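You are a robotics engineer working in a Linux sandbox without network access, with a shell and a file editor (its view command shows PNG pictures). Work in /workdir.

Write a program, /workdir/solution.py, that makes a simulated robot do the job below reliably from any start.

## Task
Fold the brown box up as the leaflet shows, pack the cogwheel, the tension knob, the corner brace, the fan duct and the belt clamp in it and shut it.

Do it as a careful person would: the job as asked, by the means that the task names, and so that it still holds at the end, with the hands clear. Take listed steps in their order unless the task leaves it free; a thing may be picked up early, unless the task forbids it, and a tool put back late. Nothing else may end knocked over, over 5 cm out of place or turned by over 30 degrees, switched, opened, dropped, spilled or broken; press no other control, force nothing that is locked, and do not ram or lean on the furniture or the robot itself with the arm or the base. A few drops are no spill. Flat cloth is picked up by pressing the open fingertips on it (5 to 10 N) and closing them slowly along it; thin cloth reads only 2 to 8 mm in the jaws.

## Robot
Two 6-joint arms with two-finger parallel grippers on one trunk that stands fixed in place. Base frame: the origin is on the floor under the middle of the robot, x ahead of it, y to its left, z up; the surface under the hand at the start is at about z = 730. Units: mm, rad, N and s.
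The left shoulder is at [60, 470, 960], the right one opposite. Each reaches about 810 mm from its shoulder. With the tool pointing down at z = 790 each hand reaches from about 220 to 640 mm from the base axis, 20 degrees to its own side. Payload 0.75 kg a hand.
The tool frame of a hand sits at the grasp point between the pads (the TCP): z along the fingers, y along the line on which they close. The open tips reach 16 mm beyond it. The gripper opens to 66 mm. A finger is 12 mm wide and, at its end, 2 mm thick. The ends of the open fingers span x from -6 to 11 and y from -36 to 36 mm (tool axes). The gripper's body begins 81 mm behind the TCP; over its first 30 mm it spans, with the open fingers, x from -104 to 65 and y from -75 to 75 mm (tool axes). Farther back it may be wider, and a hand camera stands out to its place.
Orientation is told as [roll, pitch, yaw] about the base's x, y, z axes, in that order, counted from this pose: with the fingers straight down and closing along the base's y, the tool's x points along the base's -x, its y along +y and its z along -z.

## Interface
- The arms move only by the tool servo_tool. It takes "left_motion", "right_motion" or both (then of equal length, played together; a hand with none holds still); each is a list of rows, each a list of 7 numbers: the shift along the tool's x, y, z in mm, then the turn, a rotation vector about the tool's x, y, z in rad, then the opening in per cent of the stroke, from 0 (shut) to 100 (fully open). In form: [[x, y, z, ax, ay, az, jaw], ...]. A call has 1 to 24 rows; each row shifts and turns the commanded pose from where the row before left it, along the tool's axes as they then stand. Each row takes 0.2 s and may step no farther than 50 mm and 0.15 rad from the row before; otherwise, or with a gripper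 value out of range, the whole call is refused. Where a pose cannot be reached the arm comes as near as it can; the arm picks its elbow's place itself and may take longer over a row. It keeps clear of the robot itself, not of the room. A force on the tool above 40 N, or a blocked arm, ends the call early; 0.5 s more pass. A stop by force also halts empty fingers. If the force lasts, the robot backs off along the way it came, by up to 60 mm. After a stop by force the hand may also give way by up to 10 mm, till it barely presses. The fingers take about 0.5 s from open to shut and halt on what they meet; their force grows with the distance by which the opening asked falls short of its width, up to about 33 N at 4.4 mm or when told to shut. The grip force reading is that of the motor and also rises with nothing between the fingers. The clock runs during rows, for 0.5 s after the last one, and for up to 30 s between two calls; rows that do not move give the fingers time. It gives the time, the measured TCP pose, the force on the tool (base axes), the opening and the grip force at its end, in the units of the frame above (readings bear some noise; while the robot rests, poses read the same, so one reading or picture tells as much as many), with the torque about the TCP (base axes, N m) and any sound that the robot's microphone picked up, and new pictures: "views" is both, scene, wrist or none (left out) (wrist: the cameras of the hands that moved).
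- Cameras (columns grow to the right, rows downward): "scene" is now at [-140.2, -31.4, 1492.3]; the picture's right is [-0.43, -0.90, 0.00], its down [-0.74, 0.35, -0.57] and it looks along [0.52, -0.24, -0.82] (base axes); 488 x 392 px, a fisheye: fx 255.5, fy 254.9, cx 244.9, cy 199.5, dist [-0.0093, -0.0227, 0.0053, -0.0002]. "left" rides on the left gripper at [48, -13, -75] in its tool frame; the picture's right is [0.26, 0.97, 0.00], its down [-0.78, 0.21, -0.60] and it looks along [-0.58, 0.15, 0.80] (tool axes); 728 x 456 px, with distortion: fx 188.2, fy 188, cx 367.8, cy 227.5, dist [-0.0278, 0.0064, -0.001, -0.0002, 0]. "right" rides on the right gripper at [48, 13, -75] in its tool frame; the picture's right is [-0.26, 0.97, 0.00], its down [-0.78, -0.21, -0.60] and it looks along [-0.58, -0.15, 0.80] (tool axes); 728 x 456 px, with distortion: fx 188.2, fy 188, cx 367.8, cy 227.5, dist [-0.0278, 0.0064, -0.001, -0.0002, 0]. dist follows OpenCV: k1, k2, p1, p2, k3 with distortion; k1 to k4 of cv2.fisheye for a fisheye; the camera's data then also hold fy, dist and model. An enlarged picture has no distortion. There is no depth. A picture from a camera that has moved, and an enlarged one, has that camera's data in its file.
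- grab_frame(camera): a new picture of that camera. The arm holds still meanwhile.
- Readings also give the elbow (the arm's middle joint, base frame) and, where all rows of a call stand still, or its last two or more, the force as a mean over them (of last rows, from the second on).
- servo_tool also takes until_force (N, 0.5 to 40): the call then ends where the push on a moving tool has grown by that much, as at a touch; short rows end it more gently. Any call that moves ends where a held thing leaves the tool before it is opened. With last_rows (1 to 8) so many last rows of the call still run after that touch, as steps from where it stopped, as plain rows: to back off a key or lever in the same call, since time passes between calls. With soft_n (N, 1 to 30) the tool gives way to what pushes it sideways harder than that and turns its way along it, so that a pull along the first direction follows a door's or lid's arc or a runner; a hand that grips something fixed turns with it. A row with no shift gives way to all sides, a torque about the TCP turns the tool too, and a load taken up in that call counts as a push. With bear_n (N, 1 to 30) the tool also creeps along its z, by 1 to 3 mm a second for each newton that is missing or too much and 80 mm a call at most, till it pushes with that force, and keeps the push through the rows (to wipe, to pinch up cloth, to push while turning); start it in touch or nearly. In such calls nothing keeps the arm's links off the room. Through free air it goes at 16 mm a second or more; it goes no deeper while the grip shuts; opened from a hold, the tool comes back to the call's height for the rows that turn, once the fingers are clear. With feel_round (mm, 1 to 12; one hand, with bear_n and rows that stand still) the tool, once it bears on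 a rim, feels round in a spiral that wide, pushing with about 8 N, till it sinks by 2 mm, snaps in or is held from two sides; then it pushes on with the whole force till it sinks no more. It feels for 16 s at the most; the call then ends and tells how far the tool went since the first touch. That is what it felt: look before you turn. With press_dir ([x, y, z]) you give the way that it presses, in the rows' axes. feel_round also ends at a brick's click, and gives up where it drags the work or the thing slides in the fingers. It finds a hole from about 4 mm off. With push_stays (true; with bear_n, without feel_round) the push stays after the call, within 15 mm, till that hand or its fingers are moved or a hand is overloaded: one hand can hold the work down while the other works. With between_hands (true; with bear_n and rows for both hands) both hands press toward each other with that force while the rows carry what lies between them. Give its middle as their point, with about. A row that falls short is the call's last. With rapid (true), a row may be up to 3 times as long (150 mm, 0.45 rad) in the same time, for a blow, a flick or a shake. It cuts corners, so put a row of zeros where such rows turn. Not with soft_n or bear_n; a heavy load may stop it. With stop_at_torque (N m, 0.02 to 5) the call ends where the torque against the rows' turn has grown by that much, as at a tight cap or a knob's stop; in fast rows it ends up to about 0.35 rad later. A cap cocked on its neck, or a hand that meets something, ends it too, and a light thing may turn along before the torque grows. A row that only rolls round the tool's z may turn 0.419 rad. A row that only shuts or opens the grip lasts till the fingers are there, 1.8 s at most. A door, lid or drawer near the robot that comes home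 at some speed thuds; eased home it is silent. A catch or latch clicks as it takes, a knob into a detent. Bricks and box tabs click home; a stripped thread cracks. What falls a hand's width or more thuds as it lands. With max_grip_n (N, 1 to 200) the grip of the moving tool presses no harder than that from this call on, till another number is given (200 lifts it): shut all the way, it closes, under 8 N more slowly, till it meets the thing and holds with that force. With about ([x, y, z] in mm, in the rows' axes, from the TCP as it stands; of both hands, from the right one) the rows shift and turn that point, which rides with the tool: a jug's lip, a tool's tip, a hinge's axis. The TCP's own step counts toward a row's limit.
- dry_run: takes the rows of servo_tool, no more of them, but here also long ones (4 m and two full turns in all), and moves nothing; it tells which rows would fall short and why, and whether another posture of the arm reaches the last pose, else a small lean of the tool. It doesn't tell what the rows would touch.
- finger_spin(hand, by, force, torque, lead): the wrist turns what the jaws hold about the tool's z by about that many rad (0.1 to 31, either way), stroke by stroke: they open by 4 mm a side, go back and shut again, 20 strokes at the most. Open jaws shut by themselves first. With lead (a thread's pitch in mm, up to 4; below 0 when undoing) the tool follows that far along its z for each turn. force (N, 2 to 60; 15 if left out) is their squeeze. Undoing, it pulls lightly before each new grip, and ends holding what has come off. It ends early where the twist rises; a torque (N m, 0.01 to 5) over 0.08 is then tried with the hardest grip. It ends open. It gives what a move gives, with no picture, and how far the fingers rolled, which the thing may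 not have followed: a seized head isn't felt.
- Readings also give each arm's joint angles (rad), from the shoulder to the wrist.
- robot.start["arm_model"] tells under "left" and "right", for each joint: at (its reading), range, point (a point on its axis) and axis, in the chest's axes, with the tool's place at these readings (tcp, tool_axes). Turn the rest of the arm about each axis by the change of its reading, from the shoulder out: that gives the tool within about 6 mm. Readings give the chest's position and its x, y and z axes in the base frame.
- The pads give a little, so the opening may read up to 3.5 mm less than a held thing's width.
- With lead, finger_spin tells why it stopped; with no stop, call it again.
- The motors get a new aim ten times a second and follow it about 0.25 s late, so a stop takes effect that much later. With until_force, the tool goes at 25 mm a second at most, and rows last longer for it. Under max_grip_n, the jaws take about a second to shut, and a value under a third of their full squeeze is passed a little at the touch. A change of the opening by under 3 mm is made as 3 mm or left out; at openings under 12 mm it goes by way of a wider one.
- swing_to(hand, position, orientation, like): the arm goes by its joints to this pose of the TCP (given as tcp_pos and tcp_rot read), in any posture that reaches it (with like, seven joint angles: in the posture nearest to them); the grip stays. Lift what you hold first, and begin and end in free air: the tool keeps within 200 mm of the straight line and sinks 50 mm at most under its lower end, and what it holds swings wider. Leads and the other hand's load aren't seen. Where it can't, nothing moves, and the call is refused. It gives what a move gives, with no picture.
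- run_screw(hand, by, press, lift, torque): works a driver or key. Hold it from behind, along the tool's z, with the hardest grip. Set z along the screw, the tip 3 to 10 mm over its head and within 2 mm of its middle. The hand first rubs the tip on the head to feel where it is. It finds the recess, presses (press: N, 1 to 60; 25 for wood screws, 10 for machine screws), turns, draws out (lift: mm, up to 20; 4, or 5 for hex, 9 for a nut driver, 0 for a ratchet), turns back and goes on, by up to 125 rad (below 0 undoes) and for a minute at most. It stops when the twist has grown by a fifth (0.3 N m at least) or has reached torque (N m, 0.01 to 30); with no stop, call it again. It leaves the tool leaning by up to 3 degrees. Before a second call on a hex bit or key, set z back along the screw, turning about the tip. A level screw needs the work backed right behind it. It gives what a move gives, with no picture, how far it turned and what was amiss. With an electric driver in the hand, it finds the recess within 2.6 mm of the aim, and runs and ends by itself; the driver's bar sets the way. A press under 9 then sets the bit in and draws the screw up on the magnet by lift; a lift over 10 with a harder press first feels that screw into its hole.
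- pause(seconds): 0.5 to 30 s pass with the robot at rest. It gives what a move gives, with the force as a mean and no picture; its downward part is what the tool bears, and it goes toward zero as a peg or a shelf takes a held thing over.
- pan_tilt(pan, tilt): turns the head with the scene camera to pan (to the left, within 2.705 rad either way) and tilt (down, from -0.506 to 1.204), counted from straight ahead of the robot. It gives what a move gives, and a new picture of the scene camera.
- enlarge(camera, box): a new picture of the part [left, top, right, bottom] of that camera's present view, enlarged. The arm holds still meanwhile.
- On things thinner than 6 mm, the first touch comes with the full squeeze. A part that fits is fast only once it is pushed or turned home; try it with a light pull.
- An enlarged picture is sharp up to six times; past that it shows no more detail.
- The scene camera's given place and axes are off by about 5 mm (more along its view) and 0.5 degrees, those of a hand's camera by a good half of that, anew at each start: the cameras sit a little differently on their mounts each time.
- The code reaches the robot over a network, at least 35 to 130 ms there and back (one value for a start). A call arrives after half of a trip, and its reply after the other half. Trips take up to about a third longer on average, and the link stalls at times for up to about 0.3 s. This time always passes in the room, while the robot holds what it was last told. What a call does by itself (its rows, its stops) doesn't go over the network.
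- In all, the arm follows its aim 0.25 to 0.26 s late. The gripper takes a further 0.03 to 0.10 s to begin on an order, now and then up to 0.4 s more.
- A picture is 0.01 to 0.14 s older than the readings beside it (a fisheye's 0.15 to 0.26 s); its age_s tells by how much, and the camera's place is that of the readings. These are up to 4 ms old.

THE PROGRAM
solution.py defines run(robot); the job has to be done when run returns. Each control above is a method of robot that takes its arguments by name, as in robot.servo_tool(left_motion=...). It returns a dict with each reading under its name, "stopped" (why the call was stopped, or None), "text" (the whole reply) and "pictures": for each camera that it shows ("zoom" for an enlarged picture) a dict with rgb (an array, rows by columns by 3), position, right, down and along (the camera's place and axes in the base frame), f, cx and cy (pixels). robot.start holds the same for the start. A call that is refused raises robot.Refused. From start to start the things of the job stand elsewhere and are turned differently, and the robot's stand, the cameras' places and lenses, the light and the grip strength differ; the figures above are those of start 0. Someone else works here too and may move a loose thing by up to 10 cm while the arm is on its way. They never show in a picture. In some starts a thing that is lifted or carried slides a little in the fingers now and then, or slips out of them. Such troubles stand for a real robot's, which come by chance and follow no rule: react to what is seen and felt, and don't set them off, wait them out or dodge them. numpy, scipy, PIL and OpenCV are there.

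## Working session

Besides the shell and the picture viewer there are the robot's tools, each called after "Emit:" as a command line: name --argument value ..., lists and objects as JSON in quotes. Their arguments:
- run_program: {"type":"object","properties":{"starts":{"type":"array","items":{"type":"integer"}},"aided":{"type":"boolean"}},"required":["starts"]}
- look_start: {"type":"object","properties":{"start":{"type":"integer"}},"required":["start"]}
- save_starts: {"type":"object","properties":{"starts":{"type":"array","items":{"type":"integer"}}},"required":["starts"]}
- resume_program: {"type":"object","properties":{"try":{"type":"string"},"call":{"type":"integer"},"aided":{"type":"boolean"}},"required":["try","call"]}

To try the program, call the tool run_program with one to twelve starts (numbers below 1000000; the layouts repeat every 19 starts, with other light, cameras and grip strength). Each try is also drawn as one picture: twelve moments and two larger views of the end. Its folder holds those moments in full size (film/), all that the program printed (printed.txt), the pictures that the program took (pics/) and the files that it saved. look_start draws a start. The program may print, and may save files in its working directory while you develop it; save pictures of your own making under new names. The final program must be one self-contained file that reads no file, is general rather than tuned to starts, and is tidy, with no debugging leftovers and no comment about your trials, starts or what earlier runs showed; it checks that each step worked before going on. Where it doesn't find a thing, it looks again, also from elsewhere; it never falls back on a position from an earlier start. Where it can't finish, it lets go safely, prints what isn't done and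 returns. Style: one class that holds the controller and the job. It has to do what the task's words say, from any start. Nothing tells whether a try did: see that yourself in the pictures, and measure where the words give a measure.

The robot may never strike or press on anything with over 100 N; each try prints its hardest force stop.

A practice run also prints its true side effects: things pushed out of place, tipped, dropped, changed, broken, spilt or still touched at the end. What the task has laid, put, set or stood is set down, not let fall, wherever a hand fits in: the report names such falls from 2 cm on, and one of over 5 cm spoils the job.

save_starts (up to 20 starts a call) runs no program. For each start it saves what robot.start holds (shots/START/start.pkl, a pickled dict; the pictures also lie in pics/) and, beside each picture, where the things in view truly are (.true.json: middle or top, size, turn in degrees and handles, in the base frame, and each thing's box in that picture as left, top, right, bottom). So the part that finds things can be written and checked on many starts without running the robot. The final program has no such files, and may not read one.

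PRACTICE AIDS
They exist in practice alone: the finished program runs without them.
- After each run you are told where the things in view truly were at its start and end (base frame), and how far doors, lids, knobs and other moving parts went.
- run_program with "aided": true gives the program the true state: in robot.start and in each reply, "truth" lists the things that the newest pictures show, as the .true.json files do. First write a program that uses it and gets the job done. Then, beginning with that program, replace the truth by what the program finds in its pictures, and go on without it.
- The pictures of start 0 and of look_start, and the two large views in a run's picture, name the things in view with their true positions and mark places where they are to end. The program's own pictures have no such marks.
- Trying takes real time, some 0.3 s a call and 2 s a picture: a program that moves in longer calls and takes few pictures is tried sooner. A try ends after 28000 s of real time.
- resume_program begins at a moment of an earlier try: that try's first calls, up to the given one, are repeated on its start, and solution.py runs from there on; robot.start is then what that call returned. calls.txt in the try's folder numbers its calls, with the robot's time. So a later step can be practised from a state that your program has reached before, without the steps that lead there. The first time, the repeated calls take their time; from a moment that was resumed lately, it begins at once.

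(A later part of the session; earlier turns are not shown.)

```bash
cd /workdir; cat src/ctl.py src/roll.py
```

```text
class BoxPacker:
    """The controller of both arms and the job."""

    def __init__(self, robot):
        self.robot = robot
        self.now = robot.start
        self.rng = np.random.default_rng(0)
        self.errors = {h: np.zeros(18) for h in HANDS}     # joint zeros, camera mount, arm mount
        self.scene_error = np.eye(4)
        self.aim = {h: self.joints(h) for h in HANDS}      # joint readings wanted
        self.sent = {}                                     # tool poses commanded
        self.unsure = set()                                # hands whose command a stop has reset
        self.way = {h: np.zeros(6) for h in HANDS}         # the way each joint last moved, -1 to 1
        self.gap = {h: STROKE for h in HANDS}
        self.grip = {h: 200 for h in HANDS}
        self.push = {h: np.zeros(3) for h in HANDS}        # the force that each fingertip is to exert
        self.plain = dict(robot.start["pictures"])         # an unenlarged picture of each camera
        self.in_tool = {h: self.camera_in_tool(h, self.plain[h]) for h in HANDS}
        self.clicks = 0
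        self.box = np.eye(4)
        self.angles = dict.fromkeys(PANELS, 0.0)
        self.parts = {}                                    # name: (pose, grips)
        self.stowed = {}                                   # name: where the part lies in the box
        self.clutter = np.zeros((0, 3))                    # (x, y, colour) of all that lies on the table
        self.others = np.zeros((0, 3))                     # the same of the things that aren't part of the job

    # ---- the arms

    def joints(self, hand):
        return np.array(self.now[hand + "_joint angles"], float)[[0, 1, 3, 4, 5, 6]]

    def mount(self, hand):
        e = self.errors[hand]
        return frame(p=e[12:15]) @ about(shoulder(hand), e[15:])

    def pose_at(self, hand, q):
        """Where the tool truly is at these joint readings."""
        return self.mount(hand) @ chain(hand, q + self.errors[hand][:6])[0]

    def pose(self, hand):
        return self.pose_at(hand, self.joints(hand))

    def joints_for(self, hand, T, like=vec(0, 0, 0, 0, 1, 0)):
        """The joint readings at which the tool truly is at T, or None if the arm can't get there."""
        zeros = self.errors[hand][:6]
        q = solve_joints(hand, np.linalg.inv(self.mount(hand)) @ T, like)
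        if q is None or (q - zeros < JOINT_LOW + 0.03).any() or (q - zeros > JOINT_HIGH - 0.03).any():
            return None
        return q - zeros

    def command(self, hand, q, way):
        """The pose to ask for so that the soft joints, moving that way, come to rest at q."""
        load = gravity(hand, q)
        sag = vec(0, 0.005 + 0.0028 * load[1], 0.005, 0.0115 * load[3] - 0.001, 0.0128 * load[4], 0)
        friction = vec(0.0025, 0.0087 + 0.0014 * abs(load[1]), 0.0076, 0.0015, 0.002, 0.0025)
        return chain(hand, q - sag + way * friction)[0]

    def strained(self, hand, q, push):
        """The joint angles to aim for so that the fingertips, held at q, exert that force."""
        T, axes, at = chain(hand, q)
        return q + np.cross(axes, apply(T, Z * TIP) - at) @ push / 1000 / JOINT_STIFFNESS

    def swing(self, hand, q):
        """Goes to q through free air; this also tells for certain what pose is commanded."""
        self.way[hand] = np.clip((q - self.joints(hand)) / 0.01, -1, 1)
        T = self.command(hand, q, self.way[hand])
        angles = Rotation.from_matrix(T[:3, :3] @ DOWN).as_euler("xyz")
        self.now = self.robot.swing_to(hand=hand, position=T[:3, 3].tolist(), orientation=angles.tolist(),
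                                       like=np.insert(q, 2, 0).tolist())
        self.aim[hand], self.sent[hand], self.push[hand] = q, T, np.zeros(3)
        self.unsure.discard(hand)

    def play(self, tracks, grip=200, **options):
        """Plays {hand: [(joints, gap, push), ...]}, one entry for each 0.2 s, squeezing with `grip` N at most."""
        if any(self.grip[h] != grip for h in tracks):
            options["max_grip_n"] = grip
            self.grip.update(dict.fromkeys(tracks, grip))
        count = max(map(len, tracks.values()))
        rows = {h: [] for h in tracks}
        for i in range(count):
            steps, parts = {}, 1
            for h, track in tracks.items():
                q, gap, push = track[min(i, len(track) - 1)]
                goal = self.strained(h, q, push)
                self.way[h] = np.clip(self.way[h] + (goal - self.strained(h, self.aim[h], self.push[h])) / 0.002, -1, 1)
                T = self.command(h, goal, self.way[h] * max(0, 1 - np.linalg.norm(push) / 10))
                step = np.linalg.inv(self.sent[h]) @ T
                parts = max(parts, int(np.linalg.norm(step[:3, 3]) / 49) + 1,
                            int(np.linalg.norm(rotvec(step[:3, :3])) / 0.148) + 1)
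                steps[h] = step
                self.aim[h], self.sent[h], self.gap[h], self.push[h] = q, T, gap, push
            for h, step in steps.items():
                for k in range(parts):
                    part = np.linalg.inv(blend(np.eye(4), step, k / parts)) @ blend(np.eye(4), step, (k + 1) / parts)
                    rows[h].append([*part[:3, 3].tolist(), *rotvec(part[:3, :3]).tolist(),
                                    float(np.clip(100 * self.gap[h] / STROKE, 0, 100))])
        total = len(next(iter(rows.values())))
        for first in range(0, total, 24):
            self.now = self.robot.servo_tool(**{h + "_motion": r[first:first + 24] for h, r in rows.items()}, **options)
            self.clicks += self.now["text"].partition("heard:")[2].partition("\n")[0].count("click")
            if self.now["stopped"] or "out of reach" in self.now["text"]:
                for h in HANDS:
                    self.aim[h], self.way[h], self.push[h] = self.joints(h), np.zeros(6), np.zeros(3)
                    self.sent[h] = self.command(h, self.aim[h], self.way[h])
                    self.unsure.add(h)
                raise Stopped(self.now["stopped"] or "out of reach")
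            if any(self.push[h].any() and (self.pose_at(h, self.aim[h]) - self.pose(h))[2, 3] > 8 for h in HANDS if h not in tracks):
                raise Stopped("the box has slid from under the hand that held it")

    def track(self, hand, waypoints, speed):
        """Joint steps along straight lines through [(pose, gap[, push]), ...] at `speed` mm/s."""
        q, gap, push = self.aim[hand], self.gap[hand], self.push[hand]
        T, steps = self.pose_at(hand, q), []
        for goal, new_gap, *force in waypoints:
            new_gap, new_push = gap if new_gap is None else new_gap, force[0] if force else np.zeros(3)
            length = max(np.linalg.norm(goal[:3, 3] - T[:3, 3]), abs(new_gap - gap) / 2,
                         np.linalg.norm(new_push - push) * speed / 40,
                         np.linalg.norm(rotvec(T[:3, :3].T @ goal[:3, :3])) * max(80, speed * 1.5))
            n = max(1, int(np.ceil(length / (0.2 * speed) - 0.05)))
            for i in range(1, n + 1):
                last, q = q, self.joints_for(hand, blend(T, goal, i / n), q)
                if q is None:
                    raise Stopped(f"the {hand} arm does not reach")
                parts = int(abs(q - last).max() / 0.2) + 1
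                steps += [(last + (q - last) * k / parts, new_gap and gap + (new_gap - gap) * i / n, push + (new_push - push) * i / n)
                          for k in range(1, parts + 1)]
            T, gap, push = goal, new_gap, new_push
        return steps

    def move(self, hand, waypoints, speed=150, rest=0, **options):
        steps = self.track(hand, waypoints, speed)
        self.play({hand: steps + steps[-1:] * rest}, **options)

    def travel(self, hand, T, gap=None, **options):
        """Goes to T by turning the joints evenly."""
        if hand in self.unsure:
            with suppress(self.robot.Refused):
                self.swing(hand, self.aim[hand])
        start, goal = self.aim[hand], self.joints_for(hand, T)
        if goal is None:
            raise Stopped(f"the {hand} arm does not reach")
        poses = [chain(hand, start + (goal - start) * s)[0] for s in np.linspace(0, 1, 9)]
        n = int(8 * max(max(np.linalg.norm(a[:3, 3] - b[:3, 3]) / 42, np.linalg.norm(rotvec(a[:3, :3].T @ b[:3, :3])) / 0.135)
                        for a, b in zip(poses, poses[1:]))) + 1
        gap = self.gap[hand] if gap is None else gap
        self.play({hand: [(start + (goal - start) * min(i / n, 1), gap, np.zeros(3)) for i in range(1, n + 2)]}, **options)
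        if np.linalg.norm((self.pose(hand) - T)[:3, 3]) > 9:
            self.swing(hand, goal)

    def park_pose(self, hand):
        return frame(DOWN, (330, -400 * SIDE[hand], 1030))

    def park(self, hands=HANDS):
        """Lifts the hands clear of the box and takes them out of the scene camera's view."""
        for hand in hands:
            T = self.pose_at(hand, self.aim[hand])
            if np.linalg.norm(T[:3, 3] - self.park_pose(hand)[:3, 3]) > 40:
                for height in np.arange(TABLE + 110 - T[2, 3], 10, -20):
                    if self.joints_for(hand, raised(T, height)) is not None:
                        self.move(hand, [(raised(T, height), None)])
                        break
                self.travel(hand, self.park_pose(hand), STROKE)

    def strain_of(self, hand, poses, wrist=0.4, floor=8):
        """How awkward a path is for the arm: near its limits or a straight wrist, near the table or what stands round it."""
        q, cost = vec(0, 0, 0, 0, 1, 0), 0
        for T in poses:
            last, q = q, self.joints_for(hand, T, q)
            if q is None or (T is not poses[0] and abs(q - last).max() > 2.2):
                return np.inf
            x, _, z = apply(T, HAND_HULL).T
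            joints = 8 * max(wrist - q[4], 0) + 8 * max(0.6 - q[2], 0) + 4 * max(abs(q[5]) - 2.5, 0) + 0.03 * abs(q[5])
            room = max(np.minimum(PLATE_EDGE - x, PLATE_TOP - z).max(), TABLE + floor - z.min(), 0)
            leaflet = max((x - 0.7 * (z - TABLE)).max() - LEAFLET_FOOT, 0)
            cost = max(cost, joints + 0.2 * room + 0.003 * leaflet)
        return cost

    def easiest(self, hand, path, tilts=(0, 10, -10, 20, -20, 30, -30), wrist=0.4):
        """The style (half roll of the hand, tilt about its closing line) in which path(style) suits the arm best."""
        styles = [(flip, tilt * DEG) for tilt in tilts for flip in (1, -1)]
        costs = [self.strain_of(hand, path(style), wrist) + abs(style[1]) for style in styles]
        if min(costs) == np.inf:
            raise Stopped(f"the {hand} arm does not reach")
        return styles[np.argmin(costs)]

    def back_off(self, hand):
        """Lets go of whatever the fingers hold and draws them out."""
        self.gap[hand] = gap = min(max(self.now[hand + "_width"] + 6, 16), STROKE)
        T = self.pose(hand)
        for _ in range(3):
            with suppress(Stopped, self.robot.Refused):
                self.move(hand, [(T @ frame(p=(0, 0, -6)), gap), (frame(p=(0, 0, 35)) @ T @ frame(p=(0, 0, -30)), gap)], 80)
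                return

    def attempt(self, step, *args):
        """Runs a step and tells whether it ran to its end; if not, the hands let go."""
        try:
            step(*args)
            return True
        except (Stopped, self.robot.Refused):
            for hand in HANDS:
                if self.pose(hand)[2, 3] < TABLE + 250:
                    self.back_off(hand)
            return False

    def shift(self, goal):
        """Slides the box to `goal` by its far side wall."""
        hand, push = "right", -3 * Z

        def at(s, style):
            return blend(self.box, goal, s) @ tool_pose(vec(86.5, 0, 27), -Z, X, style)

        style = self.easiest(hand, lambda style: [at(s, style) for s in (0, 0.5, 1)])
        T, end = at(0, style), at(1, style)
        self.travel(hand, raised(T, 60), 30)
        self.move(hand, [(T, 30)], 80, rest=1)
        self.move(hand, [(T, 0), (T, 0), (T, 0), (T, 0, push)], 40)
        self.move(hand, [(at(s, style), 0, push) for s in np.linspace(0, 1, 5)[1:]], 60, rest=1)
        self.box = goal
        self.move(hand, [(end, 30), (end, 30), (raised(end, 60), 30)], 100)

    def in_box(self, y, z, lean, style):
        """A pose over the box's middle line, closing across the box and leaning toward its front."""
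        return self.box @ tool_pose(vec(0, y, z), vec(0, -np.sin(lean), -np.cos(lean)), X, style)

    def pin(self, hand, T, gap, force):
        """Sets the fingertips down at T and leaves them pressing."""
        self.travel(hand, raised(T, 70), gap)
        self.move(hand, [(raised(T, 8), gap)], 100)
        self.move(hand, [(T, gap), (T, gap, -force * Z)], 30, rest=3)

    def unpin(self, hand):
        T = self.pose_at(hand, self.aim[hand])
        self.move(hand, [(T, None), (raised(T, 70), None)], 100)

    def press(self, y, z, force):
        """Presses on the box from above with both fingertips, wide apart."""
        style = self.easiest("right", lambda style: [self.in_box(y, z + up, 0, style) for up in (0, 70)], tilts=(0, 10, -10, 20, -20))
        self.pin("right", self.in_box(y, z, 0, style), 60, force)
        self.unpin("right")

    def front_crease(self):
        return self.box @ frame(np.array([Y, -X, Z]).T, (0, 81.5, 0))

    @staticmethod
    def on_inner(front, fold, y):
        """(x, z) from the front crease of a point on the inner wall's outer face."""
        return apply(panel_frames(front_angles(front, fold))["inner"], (0, y, 0))[1:] - (81.5, 0)

    def with_floor_held(self, step):
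        self.pin("right", self.in_box(-40, CARD, -0.5, (1, 0)), 8, 24)
        step()
        self.unpin("right")

    def lift_front(self):
        """Gets a finger under the raised edge of the inner wall and bends the front wall up with it."""
        hand, crease, gap = "left", self.front_crease(), 56
        edge = self.on_inner(self.angle("front"), self.angle("inner"), 176)
        arc = [self.on_inner(a * DEG, 22 * DEG, 156) for a in np.linspace(25, 92, 8)]
        style = self.easiest(hand, lambda style: [self.astride(crease, tip, -40 * DEG, gap, style) for tip in (edge, arc[4], arc[-1])])

        def at(tip):
            return self.astride(crease, tip, -40 * DEG, gap, style), gap

        self.travel(hand, *at((edge[0] + 15, 60)))
        self.move(hand, [at((edge[0] + 10, 8))], rest=1)
        self.move(hand, [at((edge[0] + 8, 1.5)) + (-3 * Z,), at((edge[0] - 0.8 * edge[1] - 2, 1.5))], 25, rest=1)
        self.move(hand, [at((edge[0] - 17, max(22, edge[1] + 5)))], 30)
        self.move(hand, [at(tip) for tip in arc if tip[1] > edge[1]], 40)
        self.now = self.robot.pause(seconds=4)
        self.move(hand, [at(arc[5]), at(arc[3]), at((90, 70)), at((100, 120))], 60)

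    def follow(self, hand, waypoints, speed=30):
        """Goes through [(pose, gap, push), ...] against a resistance, aiming the farther ahead the more the tool trails."""
        ahead = np.zeros(3)
        for T, gap, push in waypoints:
            for _ in range(3):
                self.move(hand, [(frame(p=ahead) @ T, gap, push)], speed, rest=1)
                missing = apply(T - self.pose(hand), Z * TIP)
                ahead = np.clip(ahead + 0.7 * missing, -12, 12)
                if np.linalg.norm(missing) < 3:
                    break
        return ahead

    def roll_front(self):
        """Sweeps the inner wall over the top of the front wall, squeezes the two together and drags the tabs down.

        The fingertip first bears near the double crease, so that the crease that is farther from it folds too."""
        hand, crease = "left", self.front_crease()
        start, fold = self.angle("front"), self.angle("inner")

        def at(front, fold, style):
            y = np.interp(fold / DEG, (105, 154), (148, 170))
            tip = self.on_inner(front, fold, y) + (2 * max(np.cos(fold), 0), 0)
            outer = self.on_inner(front, 0, 126.6)[0] + np.interp(fold / DEG, (120, 150), (9, 4))
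            lean = np.interp(front + fold, np.radians((90, 180)), (-35 * DEG, 0))
            gap = np.clip((outer - tip[0]) / np.cos(lean), 14, 62)
            push = -220 / (y - 128) * (np.sin(fold) * Z + max(np.cos(fold), 0) * crease[:3, 0])
            return self.astride(crease, tip + gap * vec(np.cos(lean), np.sin(lean)), lean, gap, style), gap, push

        def pinched(z, style):
            return self.astride(crease, (1.5, z), 0, 10, style)

        rise = [(a, fold) for a in np.linspace(start, np.pi / 2, 4)]
        over = [(np.pi / 2, b) for b in np.linspace(fold, 154 * DEG, 9)[1:]]
        style = self.easiest(hand, lambda style: [at(*a, style)[0] for a in rise[::3] + over[1::3]] + [pinched(3, style)],
                             tilts=(0, 10, -10, 20, -20))
        first, gap, _ = at(start - 16 * DEG, fold, style)
        self.travel(hand, frame(p=15 * crease[:3, 0] + 45 * Z) @ first, gap)
        self.move(hand, [(first, gap)], 80)
        self.move(hand, [at(*a, style)[:2] for a in rise], 40)
        ahead = frame(p=self.follow(hand, [at(*a, style) for a in over]) * (0, 0, 1))
        for z in (12, 9, 6):
            self.move(hand, [(ahead @ pinched(z, style), 0, -6 * Z)], 25, rest=4)
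            if self.now[hand + "_width"] < 11:
                break
        for grip in (20, 14, 10, 7):
            self.move(hand, [(pinched(3, style), 0, -22 * Z)], 40, rest=2, grip=grip)
        self.move(hand, [(pinched(3, style), 24, -10 * Z)], 20, rest=2)
        self.move(hand, [(pinched(3, style), 24), (pinched(70, style), 24)], 80)
```

```bash
cd /workdir; cat src/fold.py src/lid.py src/job.py
```

```text
    # ---- folding

    def angle(self, name):
        """How far a crease is folded; for the inner wall, its double crease."""
        return self.angles[name] + (self.angles["top"] if name == "inner" else 0)

    def panel(self, name, **angles):
        """Where a panel of the flat blank now is."""
        return self.box @ panel_frames({**self.angles, **angles})[name]

    def crease(self, name):
        """A frame at the middle of a flap's crease: x toward its free edge when flat, z up."""
        out = np.cross(Z, vec(*PANELS[name][2], 0))
        return self.box @ frame(np.array([out, np.cross(Z, out), Z]).T, (*FLAPS[name][0], 0))

    @staticmethod
    def astride(crease, outer, lean, gap, style):
        """The pose with the fingers across a crease, the outer fingertip at (x, z), leaning inward."""
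        closing = vec(np.cos(lean), 0, np.sin(lean))
        return crease @ tool_pose(vec(outer[0], 0, outer[1]) - closing * gap / 2, np.cross(Y, closing), closing, style)

    def lever(self, name, most):
        """Raises a low flap: one fingertip holds the blank down while the other lifts the flap by its edge."""
        hand, length, start = "right", FLAPS[name][1], self.angle(name)
        crease = self.crease(name) @ frame(p=(-3, 0, 0))
        inner = vec(-min(60 - length, 20), CARD)
        reach = underside(length, start) - inner
        overlap = reach[1] + reach[0] * CARD / np.hypot(*reach)

        def lean(angle):
            reach = underside(length, angle) - inner
            return np.arctan2(reach[1], reach[0]) - np.arcsin(overlap / np.hypot(*reach))

        def at(angle, style):
            gap = np.sqrt(((underside(length, angle) - inner) ** 2).sum() - overlap ** 2)
            return self.astride(crease, inner + gap * vec(np.cos(lean(angle)), np.sin(lean(angle))), lean(angle), gap, style), gap

        end = max(a for a in np.linspace(start, most, 60) if lean(a) < 32 * DEG)
        style = self.easiest(hand, lambda style: [frame(p=12 * crease[:3, 0]) @ at(start, style)[0]]
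                             + [at(a, style)[0] for a in np.linspace(start, end, 3)], wrist=0.2)
        gap = at(start, style)[1]

        def outside(x, z):
            return self.astride(crease, (inner[0] + gap + x, z), -0.1, gap, style), gap

        self.travel(hand, *outside(9, 60))
        self.move(hand, [outside(9, 6)], rest=1)
        self.move(hand, [outside(9, -0.5)], 20, rest=1)
        crease = raised(crease, np.clip(self.pose(hand)[2, 3] - outside(9, 0)[0][2, 3], -1, 3))
        self.move(hand, [outside(9, 0.6), outside(0, 0.3)], 25, rest=1)
        T = raised(at(start, style)[0], -0.5)
        self.move(hand, [(T, gap), (T, gap), (T, gap, -5 * Z), (T, gap, -17 * Z)], 25, rest=2)
        press = -(17 + np.clip(22 - self.now[hand + "_wrist_force"][2], 0, 10)) * Z - 2 * crease[:3, 0]
        self.move(hand, [at(start, style) + (press,)])
        self.play({hand: [(self.aim[hand], max(gap - 12, 0), press)] * 3}, grip=13)
        # the jaws need time to take up the slack as the outer fingertip leaves the table
        way = [at(start + (end - start) * s ** 3, style) for s in np.linspace(0.15, 1, 44)]
        self.move(hand, [(T, max(gap - 12, 0), press) for T, gap in way], 40, grip=13)
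        self.now = self.robot.pause(seconds=5)
        self.move(hand, [(at(end, style)[0], self.now[hand + "_width"], press / 4)], rest=1, grip=3)
        self.back_off(hand)

    def draw(self, name):
        """Draws the blank outward with a fingertip against the slope of a raised flap."""
        crease = self.crease(name)
        style = self.easiest("right", lambda style: [self.astride(crease, (x, 5), 0, 0, style) for x in (0, 50)])
        low, far = (self.astride(crease, (x, CARD + 1), 0, 0, style) for x in (0, 50))
        self.travel("right", raised(low, 60), 0)
        self.move("right", [(raised(low, 8), 0)], 100)
        self.move("right", [(low, 0), (low, 0, -2 * Z), (far, 0, -2 * Z), (raised(far, 50), 0)], 40)

    def scoop(self, name, style):
        """Closes the fingers on a raised flap and so sets it upright; tells how far from the crease the tips are."""
        hand, length, start, crease = "right", FLAPS[name][1], self.angle(name), self.crease(name)
        bite = min(underside(length, start)[1] - 4.5, 16)

        def at(angle, before=0, beyond=0):
            edge = underside(length, angle)
            height = edge[1] - bite
            inner = (height - CARD / 2) / np.tan(angle) - CARD / 2 / np.sin(angle)
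            gap = max(edge[0] - inner, CARD) + before + beyond
            return self.astride(crease, (max(edge[0], inner + CARD) + beyond, height), 0, gap, style), gap

        T, gap = at(start, 9, 7)
        self.travel(hand, raised(T, 55), gap)
        self.move(hand, [(T, gap)], 80, rest=1)
        self.move(hand, [(at(a)[0], (at(a)[1] - 6) * (at(a)[1] > 19), -np.interp(a / DEG, (40, 60), (0, 4)) * Z)
                         for a in np.linspace(start, np.pi / 2, 8)], 25, rest=2)
        return length - bite

    def tip_over(self, name, style, radius, peak):
        """Bends a pinched flap over to `peak`, holds it till it has set, and lets go of it upright."""
        hand, crease, steep = "right", self.crease(name), 133 * DEG

        def at(angle, push=5):
            lean = min(angle, steep) - np.pi / 2
            gap = CARD + 10 * np.tan(angle - np.pi / 2 - lean)
            return self.astride(crease, underside(radius, angle), lean, gap, style), 0, -push * Z

        def reached():
            x, _, z = apply(np.linalg.inv(crease) @ self.pose(hand), (0, style[0] * self.now[hand + "_width"] / 2, TIP))
            return np.arctan2(z - CARD / 2, x) + np.arcsin(CARD / 2 / radius)

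        self.move(hand, [at(a) for a in np.linspace(np.pi / 2, min(peak, steep), 5)[1:]], 50, rest=1)
        if peak > steep:
            self.move(hand, [at(steep, 10)])
            push = 14
            for _ in range(4):
                self.move(hand, [at(peak, push)], 20, rest=2, grip=8)
                missing = (peak - reached()) / DEG
                if missing < 1.5 or push >= 28:
                    break
                push = min(push + 2 + 0.8 * missing, 28)
        self.now = self.robot.pause(seconds=14)
        self.move(hand, [at(a) for a in np.linspace(min(peak, steep), 95 * DEG, 4)], 50)
        T = at(95 * DEG)[0]
        self.move(hand, [(T, 18), (T, 18), (T @ frame(p=(0, 0, -40)), 18)], 80)

    def stand_up(self, name, peak):
        crease, length = self.crease(name), FLAPS[name][1]
        style = self.easiest("right", lambda style: [self.astride(crease, tip, lean * DEG, gap, style) for tip, lean, gap in (
            ((length + 3, 5), 0, 50), ((2, 22), 0, 3), ((-10, 20), 22, 3), ((-18, 15), 43, 5))])
        self.tip_over(name, style, self.scoop(name, style), peak)

    def turn_ear(self, name, peak):
        """Pinches an ear from above, turns it in to `peak`, holds it till it has set and lets go."""
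        hand, start, push = "right", self.angle(name), -6 * Z
        _, (_, y), axis, _ = PANELS[name]
        k = 1 if name[-1] == "+" else -1

        def at(angle, style, bearing=0):
            T = self.panel(name, **{name: angle}) @ tool_pose(vec(k * 116, y + axis[0] * 30, CARD / 2), -k * X, Z, style)
            return about(apply(T, Z * 8), self.box[:3, 0] * axis[0] * bearing * DEG) @ T

        def path(style):
            above = [at(a, style) @ frame(p=(0, 0, -45)) for a in (start, np.pi / 2)]
            return [above[0], *(at(a, style) for a in np.linspace(start, peak, 6)), above[1]]

        if min(self.strain_of(hand, path((flip, 0))) for flip in (1, -1)) > 2.5:
            peak = min(peak, start + 125 * DEG)                      # the wrist can't roll all the way at once
        style = self.easiest(hand, path)
        T = at(start, style)
        self.travel(hand, T @ frame(p=(0, 0, -45)), 26)
        self.move(hand, [(T, 26)], 80, rest=1)
        self.move(hand, [(T, 0), (T, 0), (T, 0), (T, 0, push)], 40)
        # a slight twist presses the box's other end on the table, so that it doesn't turn along
        self.move(hand, [(at(a, style, 5), 0, push) for a in np.linspace(start, peak, 9)], 50, rest=1)
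        self.now = self.robot.pause(seconds=14)
        self.move(hand, [(at(a, style), 0, push) for a in np.linspace(peak, 92 * DEG, 4)[1:]], 60)
        T = at(92 * DEG, style)
        self.move(hand, [(T, 0), (T, 18), (T, 18), (T @ frame(p=(0, 0, -40)), 18)], 80)

    def raise_back(self):
        """Swings the back wall and the lid up as one, by the far wing, while the left fingers hold the floor down."""
        hand, start, lid, slant = "right", self.angle("back"), self.angle("lid"), 55 * DEG

        def at(back):
            return (self.panel("lid", back=back, lid=lid * (1 - (back - start) / (np.pi / 2)))
                    @ tool_pose(vec(82, -180, 16), vec(0, np.cos(slant), -np.sin(slant)), X, (-1, 0)))

        self.park(["right"])
        self.pin("left", frame(p=-45 * self.box[:3, 0]) @ self.in_box(0, CARD, 20 * DEG, (-1, 0)), 8, 22)
        T = at(start)
        self.travel(hand, T @ frame(p=(0, 0, -55)), 30)
        self.move(hand, [(T, 30), (T, 0)], 80, rest=3)
        self.move(hand, [(at(a), 0) for a in np.linspace(start, 80 * DEG, 9)[1:]], 60)
        self.now = self.robot.pause(seconds=10)
        T = at(48 * DEG)
        self.move(hand, [(at(65 * DEG), 0), (T, 0), (T, 30), (T, 30), (T @ frame(p=(0, 0, -55)), 30)], 80)
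        self.unpin("left")

    def behind_lid(self, tips):
        """Waypoints for the right fingertips, wide apart and pointing at the box from behind, at these (y, z)."""
        return [(self.in_box(y, z, -40 * DEG, (1, 0)), 50) for y, z in tips]

    def close_lid(self):
        """Pushes the back wall up from low down, strokes the lid over and presses it shut.

        The left fingertips hold the box by its front wall, where they also lead the flap in."""
        self.park(["right"])
        self.pin("left", self.in_box(74, 50, 28 * DEG, (-1, 0)), 50, 22)
        behind = min(on_lid(self.angle("back"), self.angle("lid"), -279)[0], -127) - 55
        rising = [(-150, 10), (-134, 31), (-119, 47), (-100, 56), (-86, 60)]
        over = [on_lid(90 * DEG, a * DEG, y, clear) for a, y, clear in (
            (12, -202, 8), (28, -202, 7), (45, -202, 6), (60, -212, 5), (72, -226, 4), (82, -238, 4))]
        self.travel("right", *self.behind_lid([(behind, 160)])[0])
        self.move("right", self.behind_lid([(behind, 10)]), 100)
        self.move("right", self.behind_lid(rising), 45)
        self.move("right", self.behind_lid([rising[-1]]), rest=10)
        self.move("right", self.behind_lid(over), 45, rest=2)
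        self.unpin("left")
        (T, gap), = self.behind_lid([on_lid(90 * DEG, 91 * DEG, -243, 2)])
        self.follow("right", [(T, gap, -4 * Z)])
        self.now = self.robot.pause(seconds=5)
        self.unpin("right")

    # ---- the job

    def away_from(self, pose):
        """How far the ends of the box are from where they would be at that pose."""
        return np.linalg.norm(apply(self.box - pose, [(0, 130, 0), (0, -215, 0)]), axis=1).max()

    def bring_to(self, spot, name):
        """Slides the box to the spot unless it stands there, and looks at the named panel."""
        goal = on_table(*spot)
        for _ in range(10):
            view = self.glance(name)
            if self.away_from(goal) < 22:
                if self.examine(view, name):
                    return
            elif not self.clear_way(goal):
                self.attempt(self.shift, goal)
        raise Unfinished("the box could not be slid to where the arms reach it")

    def raise_flap(self, name, spot, peak, enough):
        """Folds a flap upright: levers it till the fingers can take it, then bends it over so that it stays."""
        bends = 0
        for _ in range(12):
            if spot:
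                self.bring_to(spot, name)
            else:
                self.look(name)
            if self.angle(name) > (enough - 4 * max(bends - 1, 0)) * DEG:
                return
            if not spot and 11 * DEG < self.angle(name) < 60 * DEG and apply(self.box, (0, -55, 0))[0] < 280:
                self.attempt(self.draw, name)                        # levering shoves the blank toward the table's edge
            elif self.angle(name) < 27 * DEG:
                self.attempt(self.lever, name, 75 * DEG)
            else:
                self.attempt(self.stand_up, name, min(peak + 5 * bends, 145 if "side" in name else 160) * DEG)
                bends += 1
        raise Unfinished(f"the {name} panel is not folded")

    def fold_ear(self, name):
        for turns in range(6):
            self.bring_to(EAR_SPOT, name)
            if self.angle(name) > (80 - 3 * max(turns - 1, 0)) * DEG:
                return
            self.attempt(self.turn_ear, name, min(154 + 3 * turns, 160) * DEG)
        raise Unfinished(f"the {name} panel is not folded")

    def fold_front(self):
        """Raises the front wall, rolls the inner wall over the ears and presses its tabs home."""
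        presses = 0
        for _ in range(16):
            spot = FRONT_SPOT if self.angle("front") > 33 * DEG else INNER_SPOT
            self.bring_to(spot, "inner")
            front, fold = self.angle("front") / DEG, self.angle("inner") / DEG
            if front > 78 and fold > 140:
                if self.clicks >= 2 and presses or presses >= 3:
                    return
                self.attempt(self.press, 77, 49, 28)
                presses += 1
            elif front > 33 and spot == INNER_SPOT:
                continue
            elif front > 33:
                self.clicks = presses = 0
                self.attempt(self.with_floor_held, self.roll_front)
            elif self.on_inner(front * DEG, fold * DEG, 176)[1] > 4.5:
                self.attempt(self.with_floor_held, self.lift_front)
                self.angles["front"] = 50 * DEG
            else:
                self.attempt(self.lever, "inner", 44 * DEG)
        raise Unfinished("the front wall is not folded")

    def fold_back(self):
        for _ in range(5):
            self.bring_to(BACK_SPOT, "back")
            if self.angle("back") > 30 * DEG:
                return
            self.attempt(self.raise_back)
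        raise Unfinished("the back wall is not raised")

    def shut(self):
        for _ in range(8):
            self.look("lid")
            if self.angle("back") + self.angle("lid") < 120 * DEG and self.away_from(on_table(*PACKING_SPOT)) > 22:
                self.bring_to(PACKING_SPOT, "lid")
            fold = (self.angle("back") + self.angle("lid")) / DEG
            if fold > 175:
                return
            if fold > 168:
                self.attempt(self.press, 50, 49, 8)
            elif fold > 25:
                self.attempt(self.close_lid)
        raise Unfinished("the lid is not shut")

    def steps(self):
        return [("finding the box", self.prepare),
                ("clearing the box's way", lambda: self.clear_way(on_table(*NEAR_EDGE_SPOT))),
                ("the far side", lambda: self.raise_flap("side+", None, 145, 78)),
                ("the near side", lambda: self.raise_flap("side-", NEAR_EDGE_SPOT, 145, 78)),
                ("the front ears", lambda: [self.fold_ear("front ear" + s) for s in "+-"]),
                ("the back ears", lambda: [self.fold_ear("back ear" + s) for s in "+-"]),
                ("the front wall", self.fold_front),
                ("the far wing", lambda: self.raise_flap("wing+", FRONT_SPOT, 152, 87)),
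                ("the near wing", lambda: self.raise_flap("wing-", NEAR_EDGE_SPOT, 155, 87)),
                ("the tuck flap", lambda: self.raise_flap("flap", NEAR_EDGE_SPOT, 124, 62)),
                ("the back wall", self.fold_back),
                ("packing", self.pack),
                ("shutting the lid", self.shut),
                ("taking the hands away", self.park)]

    def run(self):
        """Takes the steps in their order; one that is cut short begins again with a look."""
        steps = self.steps()
        for k, (_, step) in enumerate(steps):
            try:
                if not any(self.attempt(step) for _ in range(3)):
                    raise Unfinished("the arms were stopped again and again")
            except Unfinished as reason:
                print(f"Not done, as {reason}: {', '.join(name for name, _ in steps[k:])}.")
                self.attempt(self.park)
                return
        print("The box is folded, packed and shut.")
```

```bash
cd /workdir; cat old/src_ctx8/roll.py | sed -n 60,140p; cat src/dev2.py; cat src/x27.py src/x28.py src/x29.py; cat mk2.sh lg
```

```text
        self.travel(hand, *at((edge[0] + 15, 60)))
        self.move(hand, [at((edge[0] + 10, 8))], rest=1)
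        self.move(hand, [at((edge[0] + 8, 1.5)) + (-3 * Z,), at((edge[0] - 0.8 * edge[1] - 2, 1.5))], 25, rest=1)
        self.move(hand, [at((edge[0] - 17, max(22, edge[1] + 5)))], 30)
        self.move(hand, [at(tip) for tip in arc if tip[1] > edge[1]], 40)
        self.now = self.robot.pause(seconds=4)
        self.move(hand, [at(arc[5]), at(arc[3]), at((90, 70)), at((100, 120))], 60)

    def sink(self, hand, T, gap, force, **options):
        """Pushes down harder and harder till the tool has got down to T; tells the force that it took."""
        while True:
            self.move(hand, [(T, gap, -force * Z)], 40, rest=1, **options)
            missing = self.pose(hand)[2, 3] - T[2, 3]
            if missing < 1.5 or force >= 30:
                return force
            force = min(force + 1 + missing, 30)

    def roll_front(self):
        """Sweeps the inner wall over the top of the front wall, squeezes the two together and drags the tabs down."""
        hand, crease = "left", self.front_crease()
        start, fold = self.angle("front"), self.angle("inner")

        def at(front, fold, style):
            tip = self.on_inner(front, fold, np.interp(fold / DEG, (100, 150), (160, 171))) + (2 * max(np.cos(fold), 0), 0)
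            outer = self.on_inner(front, 0, 126.6)[0] + np.interp(fold / DEG, (120, 150), (9, 4))
            lean = np.interp(front + fold, np.radians((90, 180)), (-35 * DEG, 0))
            gap = np.clip((outer - tip[0]) / np.cos(lean), 14, 62)
            return (self.astride(crease, tip + gap * vec(np.cos(lean), np.sin(lean)), lean, gap, style), gap,
                    -np.interp(fold / DEG, (80, 130), (0, 10)) * Z)

        def pinched(z, style):
            return self.astride(crease, (1.5, z), 0, 10, style)

        rise = [(a, fold) for a in np.linspace(start, np.pi / 2, 4)]
        over = [(np.pi / 2, b) for b in np.linspace(fold, 154 * DEG, 10)[1:]]
        style = self.easiest(hand, lambda style: [at(*a, style)[0] for a in rise[::3] + over[::4]] + [pinched(3, style)],
                             tilts=(0, 10, -10, 20, -20))
        first, gap, _ = at(start - 12 * DEG, fold, style)
        self.travel(hand, frame(p=15 * crease[:3, 0] + 45 * Z) @ first, gap)
        self.move(hand, [(first, gap)], 80)
        self.move(hand, [at(*a, style) for a in rise], 40)
        for part in (over[:4], over[4:7]):
            self.move(hand, [at(*a, style) for a in part], 30)
        T, gap, _ = at(*over[-1], style)
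        for deeper in (0, 2, 4):
            force = self.sink(hand, raised(T, -deeper), gap, 10)
            self.move(hand, [(pinched(10 - deeper, style), 0, -min(force, 14) * Z)], 25, rest=4)
            if self.now[hand + "_width"] < 11:
                break
        for grip in (20, 14, 10, 7):
            self.move(hand, [(pinched(3, style), 0, -22 * Z)], 40, rest=2, grip=grip)
        self.move(hand, [(pinched(3, style), 24, -10 * Z)], 20, rest=2)
        self.move(hand, [(pinched(3, style), 24), (pinched(70, style), 24)], 80)

import pickle, os, time, sys, traceback
np.set_printoptions(precision=1, suppress=True, linewidth=220)
TN={'left side':'side+','right side':'side-','left front ear':'front ear+','right front ear':'front ear-','left back ear':'back ear+','right back ear':'back ear-','front wall':'front','wall top':'top','inner wall':'inner','back wall':'back','lid':'lid','left lid wing':'wing+','right lid wing':'wing-','lid flap':'flap'}
TRUST=False; TRACE=False; CHUNK=6; ZMAX=300; FULL=0; OFF=np.zeros(2)
sys.stdout=open('log.txt','w',buffering=1)
class Spy:
    def __init__(s,robot,n0=0): s.r=robot; s.start=robot.start; s.Refused=robot.Refused; s.n=n0; s.truth={}; s.note(robot.start)
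    def note(s,r):
        s.fresh={t['name']:t for t in (r.get('truth') or [])}; s.truth.update(s.fresh)
    def __getattr__(s,name):
        def f(**k):
            try: r=getattr(s.r,name)(**k)
            except s.Refused as e: s.n+=1; print('   !! refused',s.n,name,e); raise
            s.n+=1; s.note(r)
            if r.get('stopped'): print('   !!',s.n,name,r['stopped'][:110])
            elif name=='servo_tool':
                extra=[l[:150] for l in r['text'].split('\n') if not l.startswith(('stops so far','clock','left_','right_','chest','head','left joints','right joints'))]
                if extra: print('   ::',s.n,extra)
            return r
        return f
def tbox(tr):
    b=tr['brown box']; return on_table(*(b['centre'][:2]+OFF),np.radians((b['yaw']+360)%360-180))
def tangles(tr):
    A={TN[k[10:]]:v['now']*DEG for k,v in tr.items() if k[10:] in TN}
    if 'lid' in A and 'brown box' in tr and tr['brown box lid']['centre'][2]>740:
        c=apply(np.linalg.inv(tbox(tr)),np.array(tr['brown box lid']['centre'])+(*OFF,0)); l=A['lid']
        A['back']=np.arctan2(c[2]-1.5,-c[1]-81.5)-np.arctan2(76*np.sin(l),45.5+76*np.cos(l))
    return A
def bstr(B): return f"({B[0,3]:.0f},{B[1,3]:.0f},{rotvec(B[:3,:3])[2]/DEG:.1f})"
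class Dev(BoxPacker):
    busy=False; QUIET=(); LIMIT=999
    def __init__(s,robot): super().__init__(Spy(robot))
    def save(s,tag):
        d={k:v for k,v in s.__dict__.items() if k not in('robot','LIMIT','QUIET','busy')}; d['_n']=s.robot.n; d['_truth']=s.robot.truth
        d['now']={k:v for k,v in s.now.items() if k!='pictures'}; d['plain']={c:{**p,'rgb':np.zeros(p['rgb'].shape[:2]+(0,))} for c,p in s.plain.items()}
        pickle.dump(d,open(f'st_{tag}.pkl','wb'))
    @classmethod
    def load(c,robot,run,tag):
        d=pickle.load(open(f'/workdir/runs/{run}/st_{tag}.pkl','rb')); s=c.__new__(c); s.robot=Spy(robot,d.pop('_n')); s.robot.truth={**d.pop('_truth'),**s.robot.truth}; s.stowed={}; s.__dict__.update(d)
        if os.path.exists(f'/workdir/runs/{run}/st_k1.pkl'): d=pickle.load(open(f'/workdir/runs/{run}/st_k1.pkl','rb')); s.off=d['box'][:2,3]-d['_truth']['brown box']['centre'][:2]
        OFF[:]=getattr(s,'off',0); s.unsure=set(HANDS); return s
    def keep(s,tag,v,**more):
        more['off']=OFF.copy()
        pic=dict(v[0]); f=f'p{s.robot.n:04d}_{tag}'; cv2.imwrite(f+'.png',pic.pop('rgb')[:,:,::-1])
        pickle.dump(dict(view=(pic,v[1]),truth=dict(s.robot.truth),fresh=list(s.robot.fresh),box=s.box,angles=dict(s.angles),**more),open(f+'.pkl','wb'))
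    def locate(s,v,name,reach,most):
        if reach<100: s.keep('S_'+name,v)
        r=super().locate(v,name,reach,most); d=np.linalg.norm((r[1]-s.box)[:2,3])
        if r[0]<0.8 or d>35: print(f'   ?? locate {s.robot.n} q {r[0]:.2f} moved {d:.0f} {bstr(r[1])}')
        return r
    def view(s,cam,pts):
        v=super().view(cam,pts); s.lastview=None
        if cam!='scene' and sys._getframe(1).f_code.co_name in('examine','look_inside'): s.keep('W_'+sys._getframe(1).f_locals.get('name','inside'),v)
        return v
    def examine(s,v,name):
        ok=super().examine(v,name); tr=s.robot.truth; ks={'inner':('front','top','inner'),'lid':('back','lid'),'back':('back','lid'),'base':()}.get(name,(name,))
        t=f"{s.robot.n} t{s.now['clock']:.0f} {name} {bstr(s.box)} {[round(s.angles[k]/DEG) for k in ks]}"
        if 'brown box' in tr:
            E=np.linalg.inv(tbox(tr))@s.box; T=[round(tangles(tr).get(k,0)/DEG) for k in ks]
            if any(abs(a-s.angles[k]/DEG)>3.5 for a,k in zip(T,ks)): t+=f'true{T}'
            if np.linalg.norm(E[:2,3])>3 or abs(rotvec(E[:3,:3])[2])>1.2*DEG: t+=f' err{bstr(E)}'
        if min(s.agreements)<0.6: t+=f' q {[round(100*float(a)) for a in s.agreements]}'
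        print(t.replace(', ',',')); return ok
    def find_part(s,name,view,grid,colours):
        r=super().find_part(name,view,grid,colours); t=s.robot.truth.get(name)
        if len(grid)<400:
            s.keep('P_'+name,view); print(f"      {name}: ", 'none' if not r else bstr(r[0])+(' block' if r[1] is not PARTS[name][2] else ''), (t['centre'][:2]+OFF,t['yaw'],t['tilt']) if t else '')
        elif name=='cogwheel': s.keep('V',view)
        return r
    def attempt(s,step,*a):
        s.save(str(s.robot.n)); nm=step.__name__+' '+' '.join(x if isinstance(x,str) else x.__name__ for x in a if isinstance(x,str) or callable(x))
        if step.__name__=='carry': nm+=f' tilt {np.arccos(-a[2][2,2])/DEG:.0f} w {a[3]:.0f} from {bstr(s.parts[a[0]][0])} to {a[4][:3,3]}'
        def told(*a):
            try: step(*a)
            except Stopped as e: f=[f for f in traceback.extract_tb(e.__traceback__) if f.name not in ('told','with_floor_held','with_front_held','<lambda>','stand_up')][0]; print('   STOP',f.name,f.line[:60],'' if 'stopped' in str(e) else e); raise
        s.LIMIT-=1
        if s.LIMIT<0: raise Unfinished('limit')
        print('   >',s.robot.n,nm); s.busy=step.__name__ not in s.QUIET; r=super().attempt(told,*a); s.busy=False; return r
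    def play(s,tracks,grip=200,**o):
        if not TRACE or not s.busy: return super().play(tracks,grip,**o)
        n=max(map(len,tracks.values())); low=all(s.pose_at(h,t[-1][0])[2,3]<TABLE+ZMAX for h,t in tracks.items()) and sys._getframe(1).f_code.co_name!='travel' and sys._getframe(2).f_code.co_name not in('pin','back_off','park')
        k=max(1,round(n/CHUNK)) if low else 1
        for i in range(k):
            try: super().play({h:t[i*n//k:(i+1)*n//k] for h,t in tracks.items()},grip,**o,**({'views':'scene'} if low else {}))
            finally:
                for h in tracks if low else ():
                    B=tbox(s.robot.truth); T=np.linalg.inv(B)@s.pose(h); w=s.now[h+'_width']/2; A=tangles(s.robot.truth); r=lambda v:','.join(f'{x:.0f}' for x in v)
                    a,b=apply(T,[0,w,TIP]),apply(T,[0,-w,TIP]); tips=f'{r(a[1:])}' if abs(a[0]-b[0])>abs(a[1]-b[1]) and not FULL else f'{r(a[1-FULL:])}|{r(b[1-FULL:])}'
                    print(f"     {s.robot.n}{h[0]} {tips} w{2*w:.0f} F{r((B[:3,:3].T@np.array(s.now[h+'_wrist_force']))[1-FULL:])} {bstr(B) if bstr(B)!=getattr(s,'lastB','') else ''}",r(A.get(k,0)/DEG for k in TRACE)); s.lastB=bstr(B)
    def go(s,first=0,last=99):
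        try: s.go2(first,last); return True
        except Exception as e: print('FAILED',repr(e),[f'{f.name}:{f.line[:50]}' for f in traceback.extract_tb(e.__traceback__)][-3:])
    def step(s,f):
        def told():
            try: f()
            except (Stopped,s.robot.Refused) as e: print('   STEP STOPPED',repr(e)[:80],[f.name for f in traceback.extract_tb(e.__traceback__)]); raise
        if not any(BoxPacker.attempt(s,told) for _ in range(3)): raise Unfinished('stopped')
    def go2(s,first,last):
        for k,(n,f) in enumerate(s.steps()):
            if first<=k<=last:
                s.save(f'k{k}'); print(f'== {k} {n} (call {s.robot.n})'); s.step(f)
                if k==0 and 'brown box' in s.robot.truth: s.off=OFF[:]=(s.box-tbox(s.robot.truth))[:2,3]; print('off',OFF,bstr(s.box))
        s.robot.grab_frame(camera='scene'); print('END',f'cpu {time.process_time():.0f}',{k:round(v/DEG) for k,v in tangles(s.robot.truth).items()})
def run(robot):
    global TRACE,CHUNK,ZMAX
    t=robot.start['clock']
    if t<1200:
        d=Dev.load(robot,'063_start24','338'); d.angles['front']=50*DEG
        TRACE=('front','top','inner'); CHUNK=12; ZMAX=100; d.QUIET=('shift','press','carry'); d.LIMIT=4; d.go(6,6)
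    else:
        d=Dev.load(robot,*(('063_start19','757') if abs(t-1810.2)<abs(t-1846.4) else ('063_start23','788'))); TRACE=('back','lid','flap'); CHUNK=10
        d.QUIET=(); d.LIMIT=5; d.go(11,11)
    TRACE=False; d.park(); robot.grab_frame(camera='scene')
def run(robot):
    global TRACE,CHUNK,ZMAX,FULL
    d=Dev.load(robot,'063_start23','517'); TRACE=('wing-',); CHUNK=5; ZMAX=30; FULL=1; d.QUIET=('shift','stand_up')
    d.LIMIT=2; d.go(8,8); TRACE=False; d.LIMIT=99; d.go(8,9)
    TRACE=('back','lid','flap'); CHUNK=10; ZMAX=300; FULL=0; d.LIMIT=6; d.go(10,10); d.LIMIT=3; d.go(12,12)
    TRACE=False; d.park(); robot.grab_frame(camera='scene')
def run(robot):
    global TRACE,CHUNK
    d=Dev(robot); d.QUIET=('shift','stand_up','carry','press')
    if d.go(0,9):
        TRACE=('back','lid','flap'); CHUNK=10; d.LIMIT=5
        if d.go(10,10):
            d.LIMIT=99
            if d.go(11,11): d.LIMIT=4; TRACE=('back','lid','flap','wing+','wing-'); d.go(12,13)
#!/bin/bash
# usage: mk2.sh SECONDS xN.py
./mk.sh $1 head.py match.py ctl.py see.py look.py find.py parts.py fold.py roll.py lid.py job.py dev2.py $2
#!/usr/bin/env python3
# usage: lg RUN [from_step [to_step]] : compact log
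import sys,glob,re,os
for d in sorted(glob.glob(f'/workdir/runs/{sys.argv[1]}*')):
    a=int(sys.argv[2]) if len(sys.argv)>2 else 0; b=int(sys.argv[3]) if len(sys.argv)>3 else 99
    f=d+'/log.txt' if os.path.exists(d+'/log.txt') else d+'/printed.txt'; k=a; out=''
    for l in open(f):
        l=l.rstrip(); m=re.match(r'== (\d+)',l)
        if m: k=int(m[1])
        if a<=k<=b:
            l=re.sub(r'^\d+ t\d+ [a-z ]+[+-]? ','',l) ; l=re.sub(r'(servo_tool )?stopped in row \d+ | \(the readings.*|the force on the tool passed its limit at| stopped in row.*from','',l)
            out+=('\n' if m or l.startswith('     ') else ' ')+l.strip()
    print('#####',os.path.basename(d),out)
```

```bash
cd /workdir
cp -r src old/src_ctx10; ./lg 063 6 6 | cut -c1-900; ./lg 064 | cut -c1-200 | head -60
```

```text
##### 063_start19 
== 6 the front wall (call 247) > 250 carry fan duct left tilt 0 w 38 from (390,97,46.0) to [486.9 236.  751. ]
fan duct:  (391,99,46.0) (array([391.5,  98.2]), 47.0, 0) > 262 carry belt clamp left tilt 0 w 24 from (320,85,-138.0) to [280. 140. 751.]
belt clamp:  (319,87,38.0) (array([320.5,  86.2]), 38.0, 0) > 276 shift (337,-133,0.6) [0,0,1] > 287 lever inner (337,-149,1.6) [4,0,6]true[0,0,10] > 305 with_floor_held lift_front (337,-149,1.6) [50,10,3]true[50,1,12] > 325 with_floor_held roll_front :: 336 ["left hand out of reach, approached as far as the arm can: row 2 (row 2: the arm would meet the robot's body; short by 5.0 mm and 0.0 rad)"] STOP roll_front force = self.sink(hand, raised(T, -deeper), gap, 10) out of reach > 345 shift (337,-133,0.4) [51,61,14]true[52,53,20] > 356 with_floor_held roll_front :: 368 ['heard: click, click'] (338,-132,0.6) [90,90,89]true[89,80,98] > 383 press (338,-132,0.4) [90,94,85]true[89,90,89]
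##### 063_start21 
== 6 the front wall (call 254) > 257 carry belt clamp left tilt 0 w 24 from (273,102,72.0) to [540. 180. 751.]
belt clamp:  (271,103,68.0) (array([272. , 102.6]), 69.0, 0) > 270 carry corner brace left tilt 0 w 40 from (407,85,58.0) to [287.5 147.  751. ]
corner brace:  (405,87,58.0) (array([406. ,  86.6]), 57.0, 0) > 284 shift (331,-133,0.1) [0,0,2] > 296 lever inner (331,-149,1.1) [0,0,3]true[0,0,7] > 315 lever inner > 330 shift (331,-133,0.4) [3,0,9]true[0,0,15] > 341 with_floor_held lift_front (331,-134,0.1) [50,11,2]true[49,1,17] > 361 with_floor_held roll_front !! 373 (left hand):  40 N STOP roll_front self.move(hand, [(pinched(10 - deeper, style), 0, -min(force > 382 shift > 390 shift > 398 shift > 406 shift > 414 shift > 422 shift > 430 shift > 438 shift (328,-146,-1.6) [50,64,6]true[51,12,60] > 449 with_floor_held roll_front !! 460 (left hand):  41 N STOP roll_front force = self.sink(hand, raised(T, -deeper), gap, 10) > 468 shift ?? locate 475 q 1.10 moved 47 (321,-175,-1.2) > 476 shift ?? locate 483 q 1.11 moved 47 (321,-175,-1.2) > 484 shift ?? locate 491 q 1.11 moved 47 (321,-175,-1.2) > 492 shift ?? locate 499 q 1.11 moved 47
##### 063_start23 
== 6 the front wall (call 274) > 277 shift (337,-133,0.0) [0,0,1] > 288 lever inner (337,-146,0.0) [0,0,3] > 306 lever inner > 321 shift (338,-132,0.0) [5,0,6]true[0,1,14] > 332 with_floor_held lift_front (339,-131,0.1) [50,13,1]true[49,3,15] > 352 with_floor_held roll_front (341,-128,-0.1) [90,87,89]true[90,76,102] > 382 press :: 385 ['heard: click, click'] (341,-128,-0.1) [90,94,84]
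##### 063_start24 
== 6 the front wall (call 266) > 269 shift (334,-134,0.4) [0,0,1] > 281 lever inner (333,-143,0.6) [1,0,0]true[0,1,7] > 300 lever inner (333,-150,0.7) [2,13,0]true[0,1,18] > 318 with_floor_held lift_front (334,-148,0.7) [41,25,9]true[48,3,20] > 338 with_floor_held roll_front :: 349 ["left hand out of reach, approached as far as the arm can: row 1 (row 1: the arm would meet the robot's body; short by 8.0 mm and 0.0 rad)"] STOP roll_front force = self.sink(hand, raised(T, -deeper), gap, 10) out of reach > 358 shift (335,-132,0.6) [55,38,7]true[52,17,38] q [82,98,56] > 370 with_floor_held roll_front (336,-129,0.4) [55,76,18]true[52,32,70] > 399 with_floor_held roll_front (337,-128,0.7) [56,76,19]true[52,33,71] > 427 with_floor_held roll_front (337,-127,0.7) [52,76,24]true[52,33,71] > 455 with_floor_held roll_front !! 466 (left hand):  40 N STOP roll_front force = self.sink(hand, raised(T, -
##### 064_start24  > 370 with_floor_held roll_front
374r -39,13 w7 F-4,6 (332,-133,0.0) 52,17,38,85,84
375r -40,6 w7 F2,11 (333,-132,0.0) 52,17,38,85,84
376r -40,6 w7 F4,18  52,17,38,85,84
379l 134,59|123,67 w14 F7,6 (333,-133,0.0) 52,17,38,85,84
380l 114,66|99,74 w18 F11,1  59,17,38,85,84
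381l 93,65|62,76 w32 F16,2  82,19,42,85,84
382l 93,60|54,68 w39 F15,2  84,24,52,85,84
383l 93,51|50,52 w42 F18,3  84,32,70,85,84
384l 96,40|50,40 w45 F-6,7  87,36,85,85,84
385l 95,26|52,26 w43 F15,6  88,36,104,85,85
386l 85,18|55,19 w30 F-16,8  89,40,110,85,86
387l 91,9|60,8 w31 F-9,7  89,44,114,85,86
388l 81,5|73,5 w8 F-15,12 (333,-129,0.0) 91,56,123,85,88
389l 81,5|73,5 w8 F-13,13  91,58,121,85,88
390l 81,5|73,5 w8 F7,26  91,59,121,85,88
391l 82,5|73,5 w8 F-6,27  91,59,121,85,88
392l 82,5|73,5 w8 F-6,27  91,59,120,85,88
393l 82,5|73,4 w9 F14,24  91,59,120,85,88
394l 90,5|67,5 w23 F-1,16  90,54,118,85,88
395l 86,17|62,18 w24 F-16,-6 (333,-130,0.0) 89,46,113,85,88
396l 88,70|64,70 w24 F1,-6  52,32,70,85,85
397r -41,6 w7 F-2,-5  52,32,70,85,85
398r -42,72 w7 F0,-7  52,32,70,85,85
```

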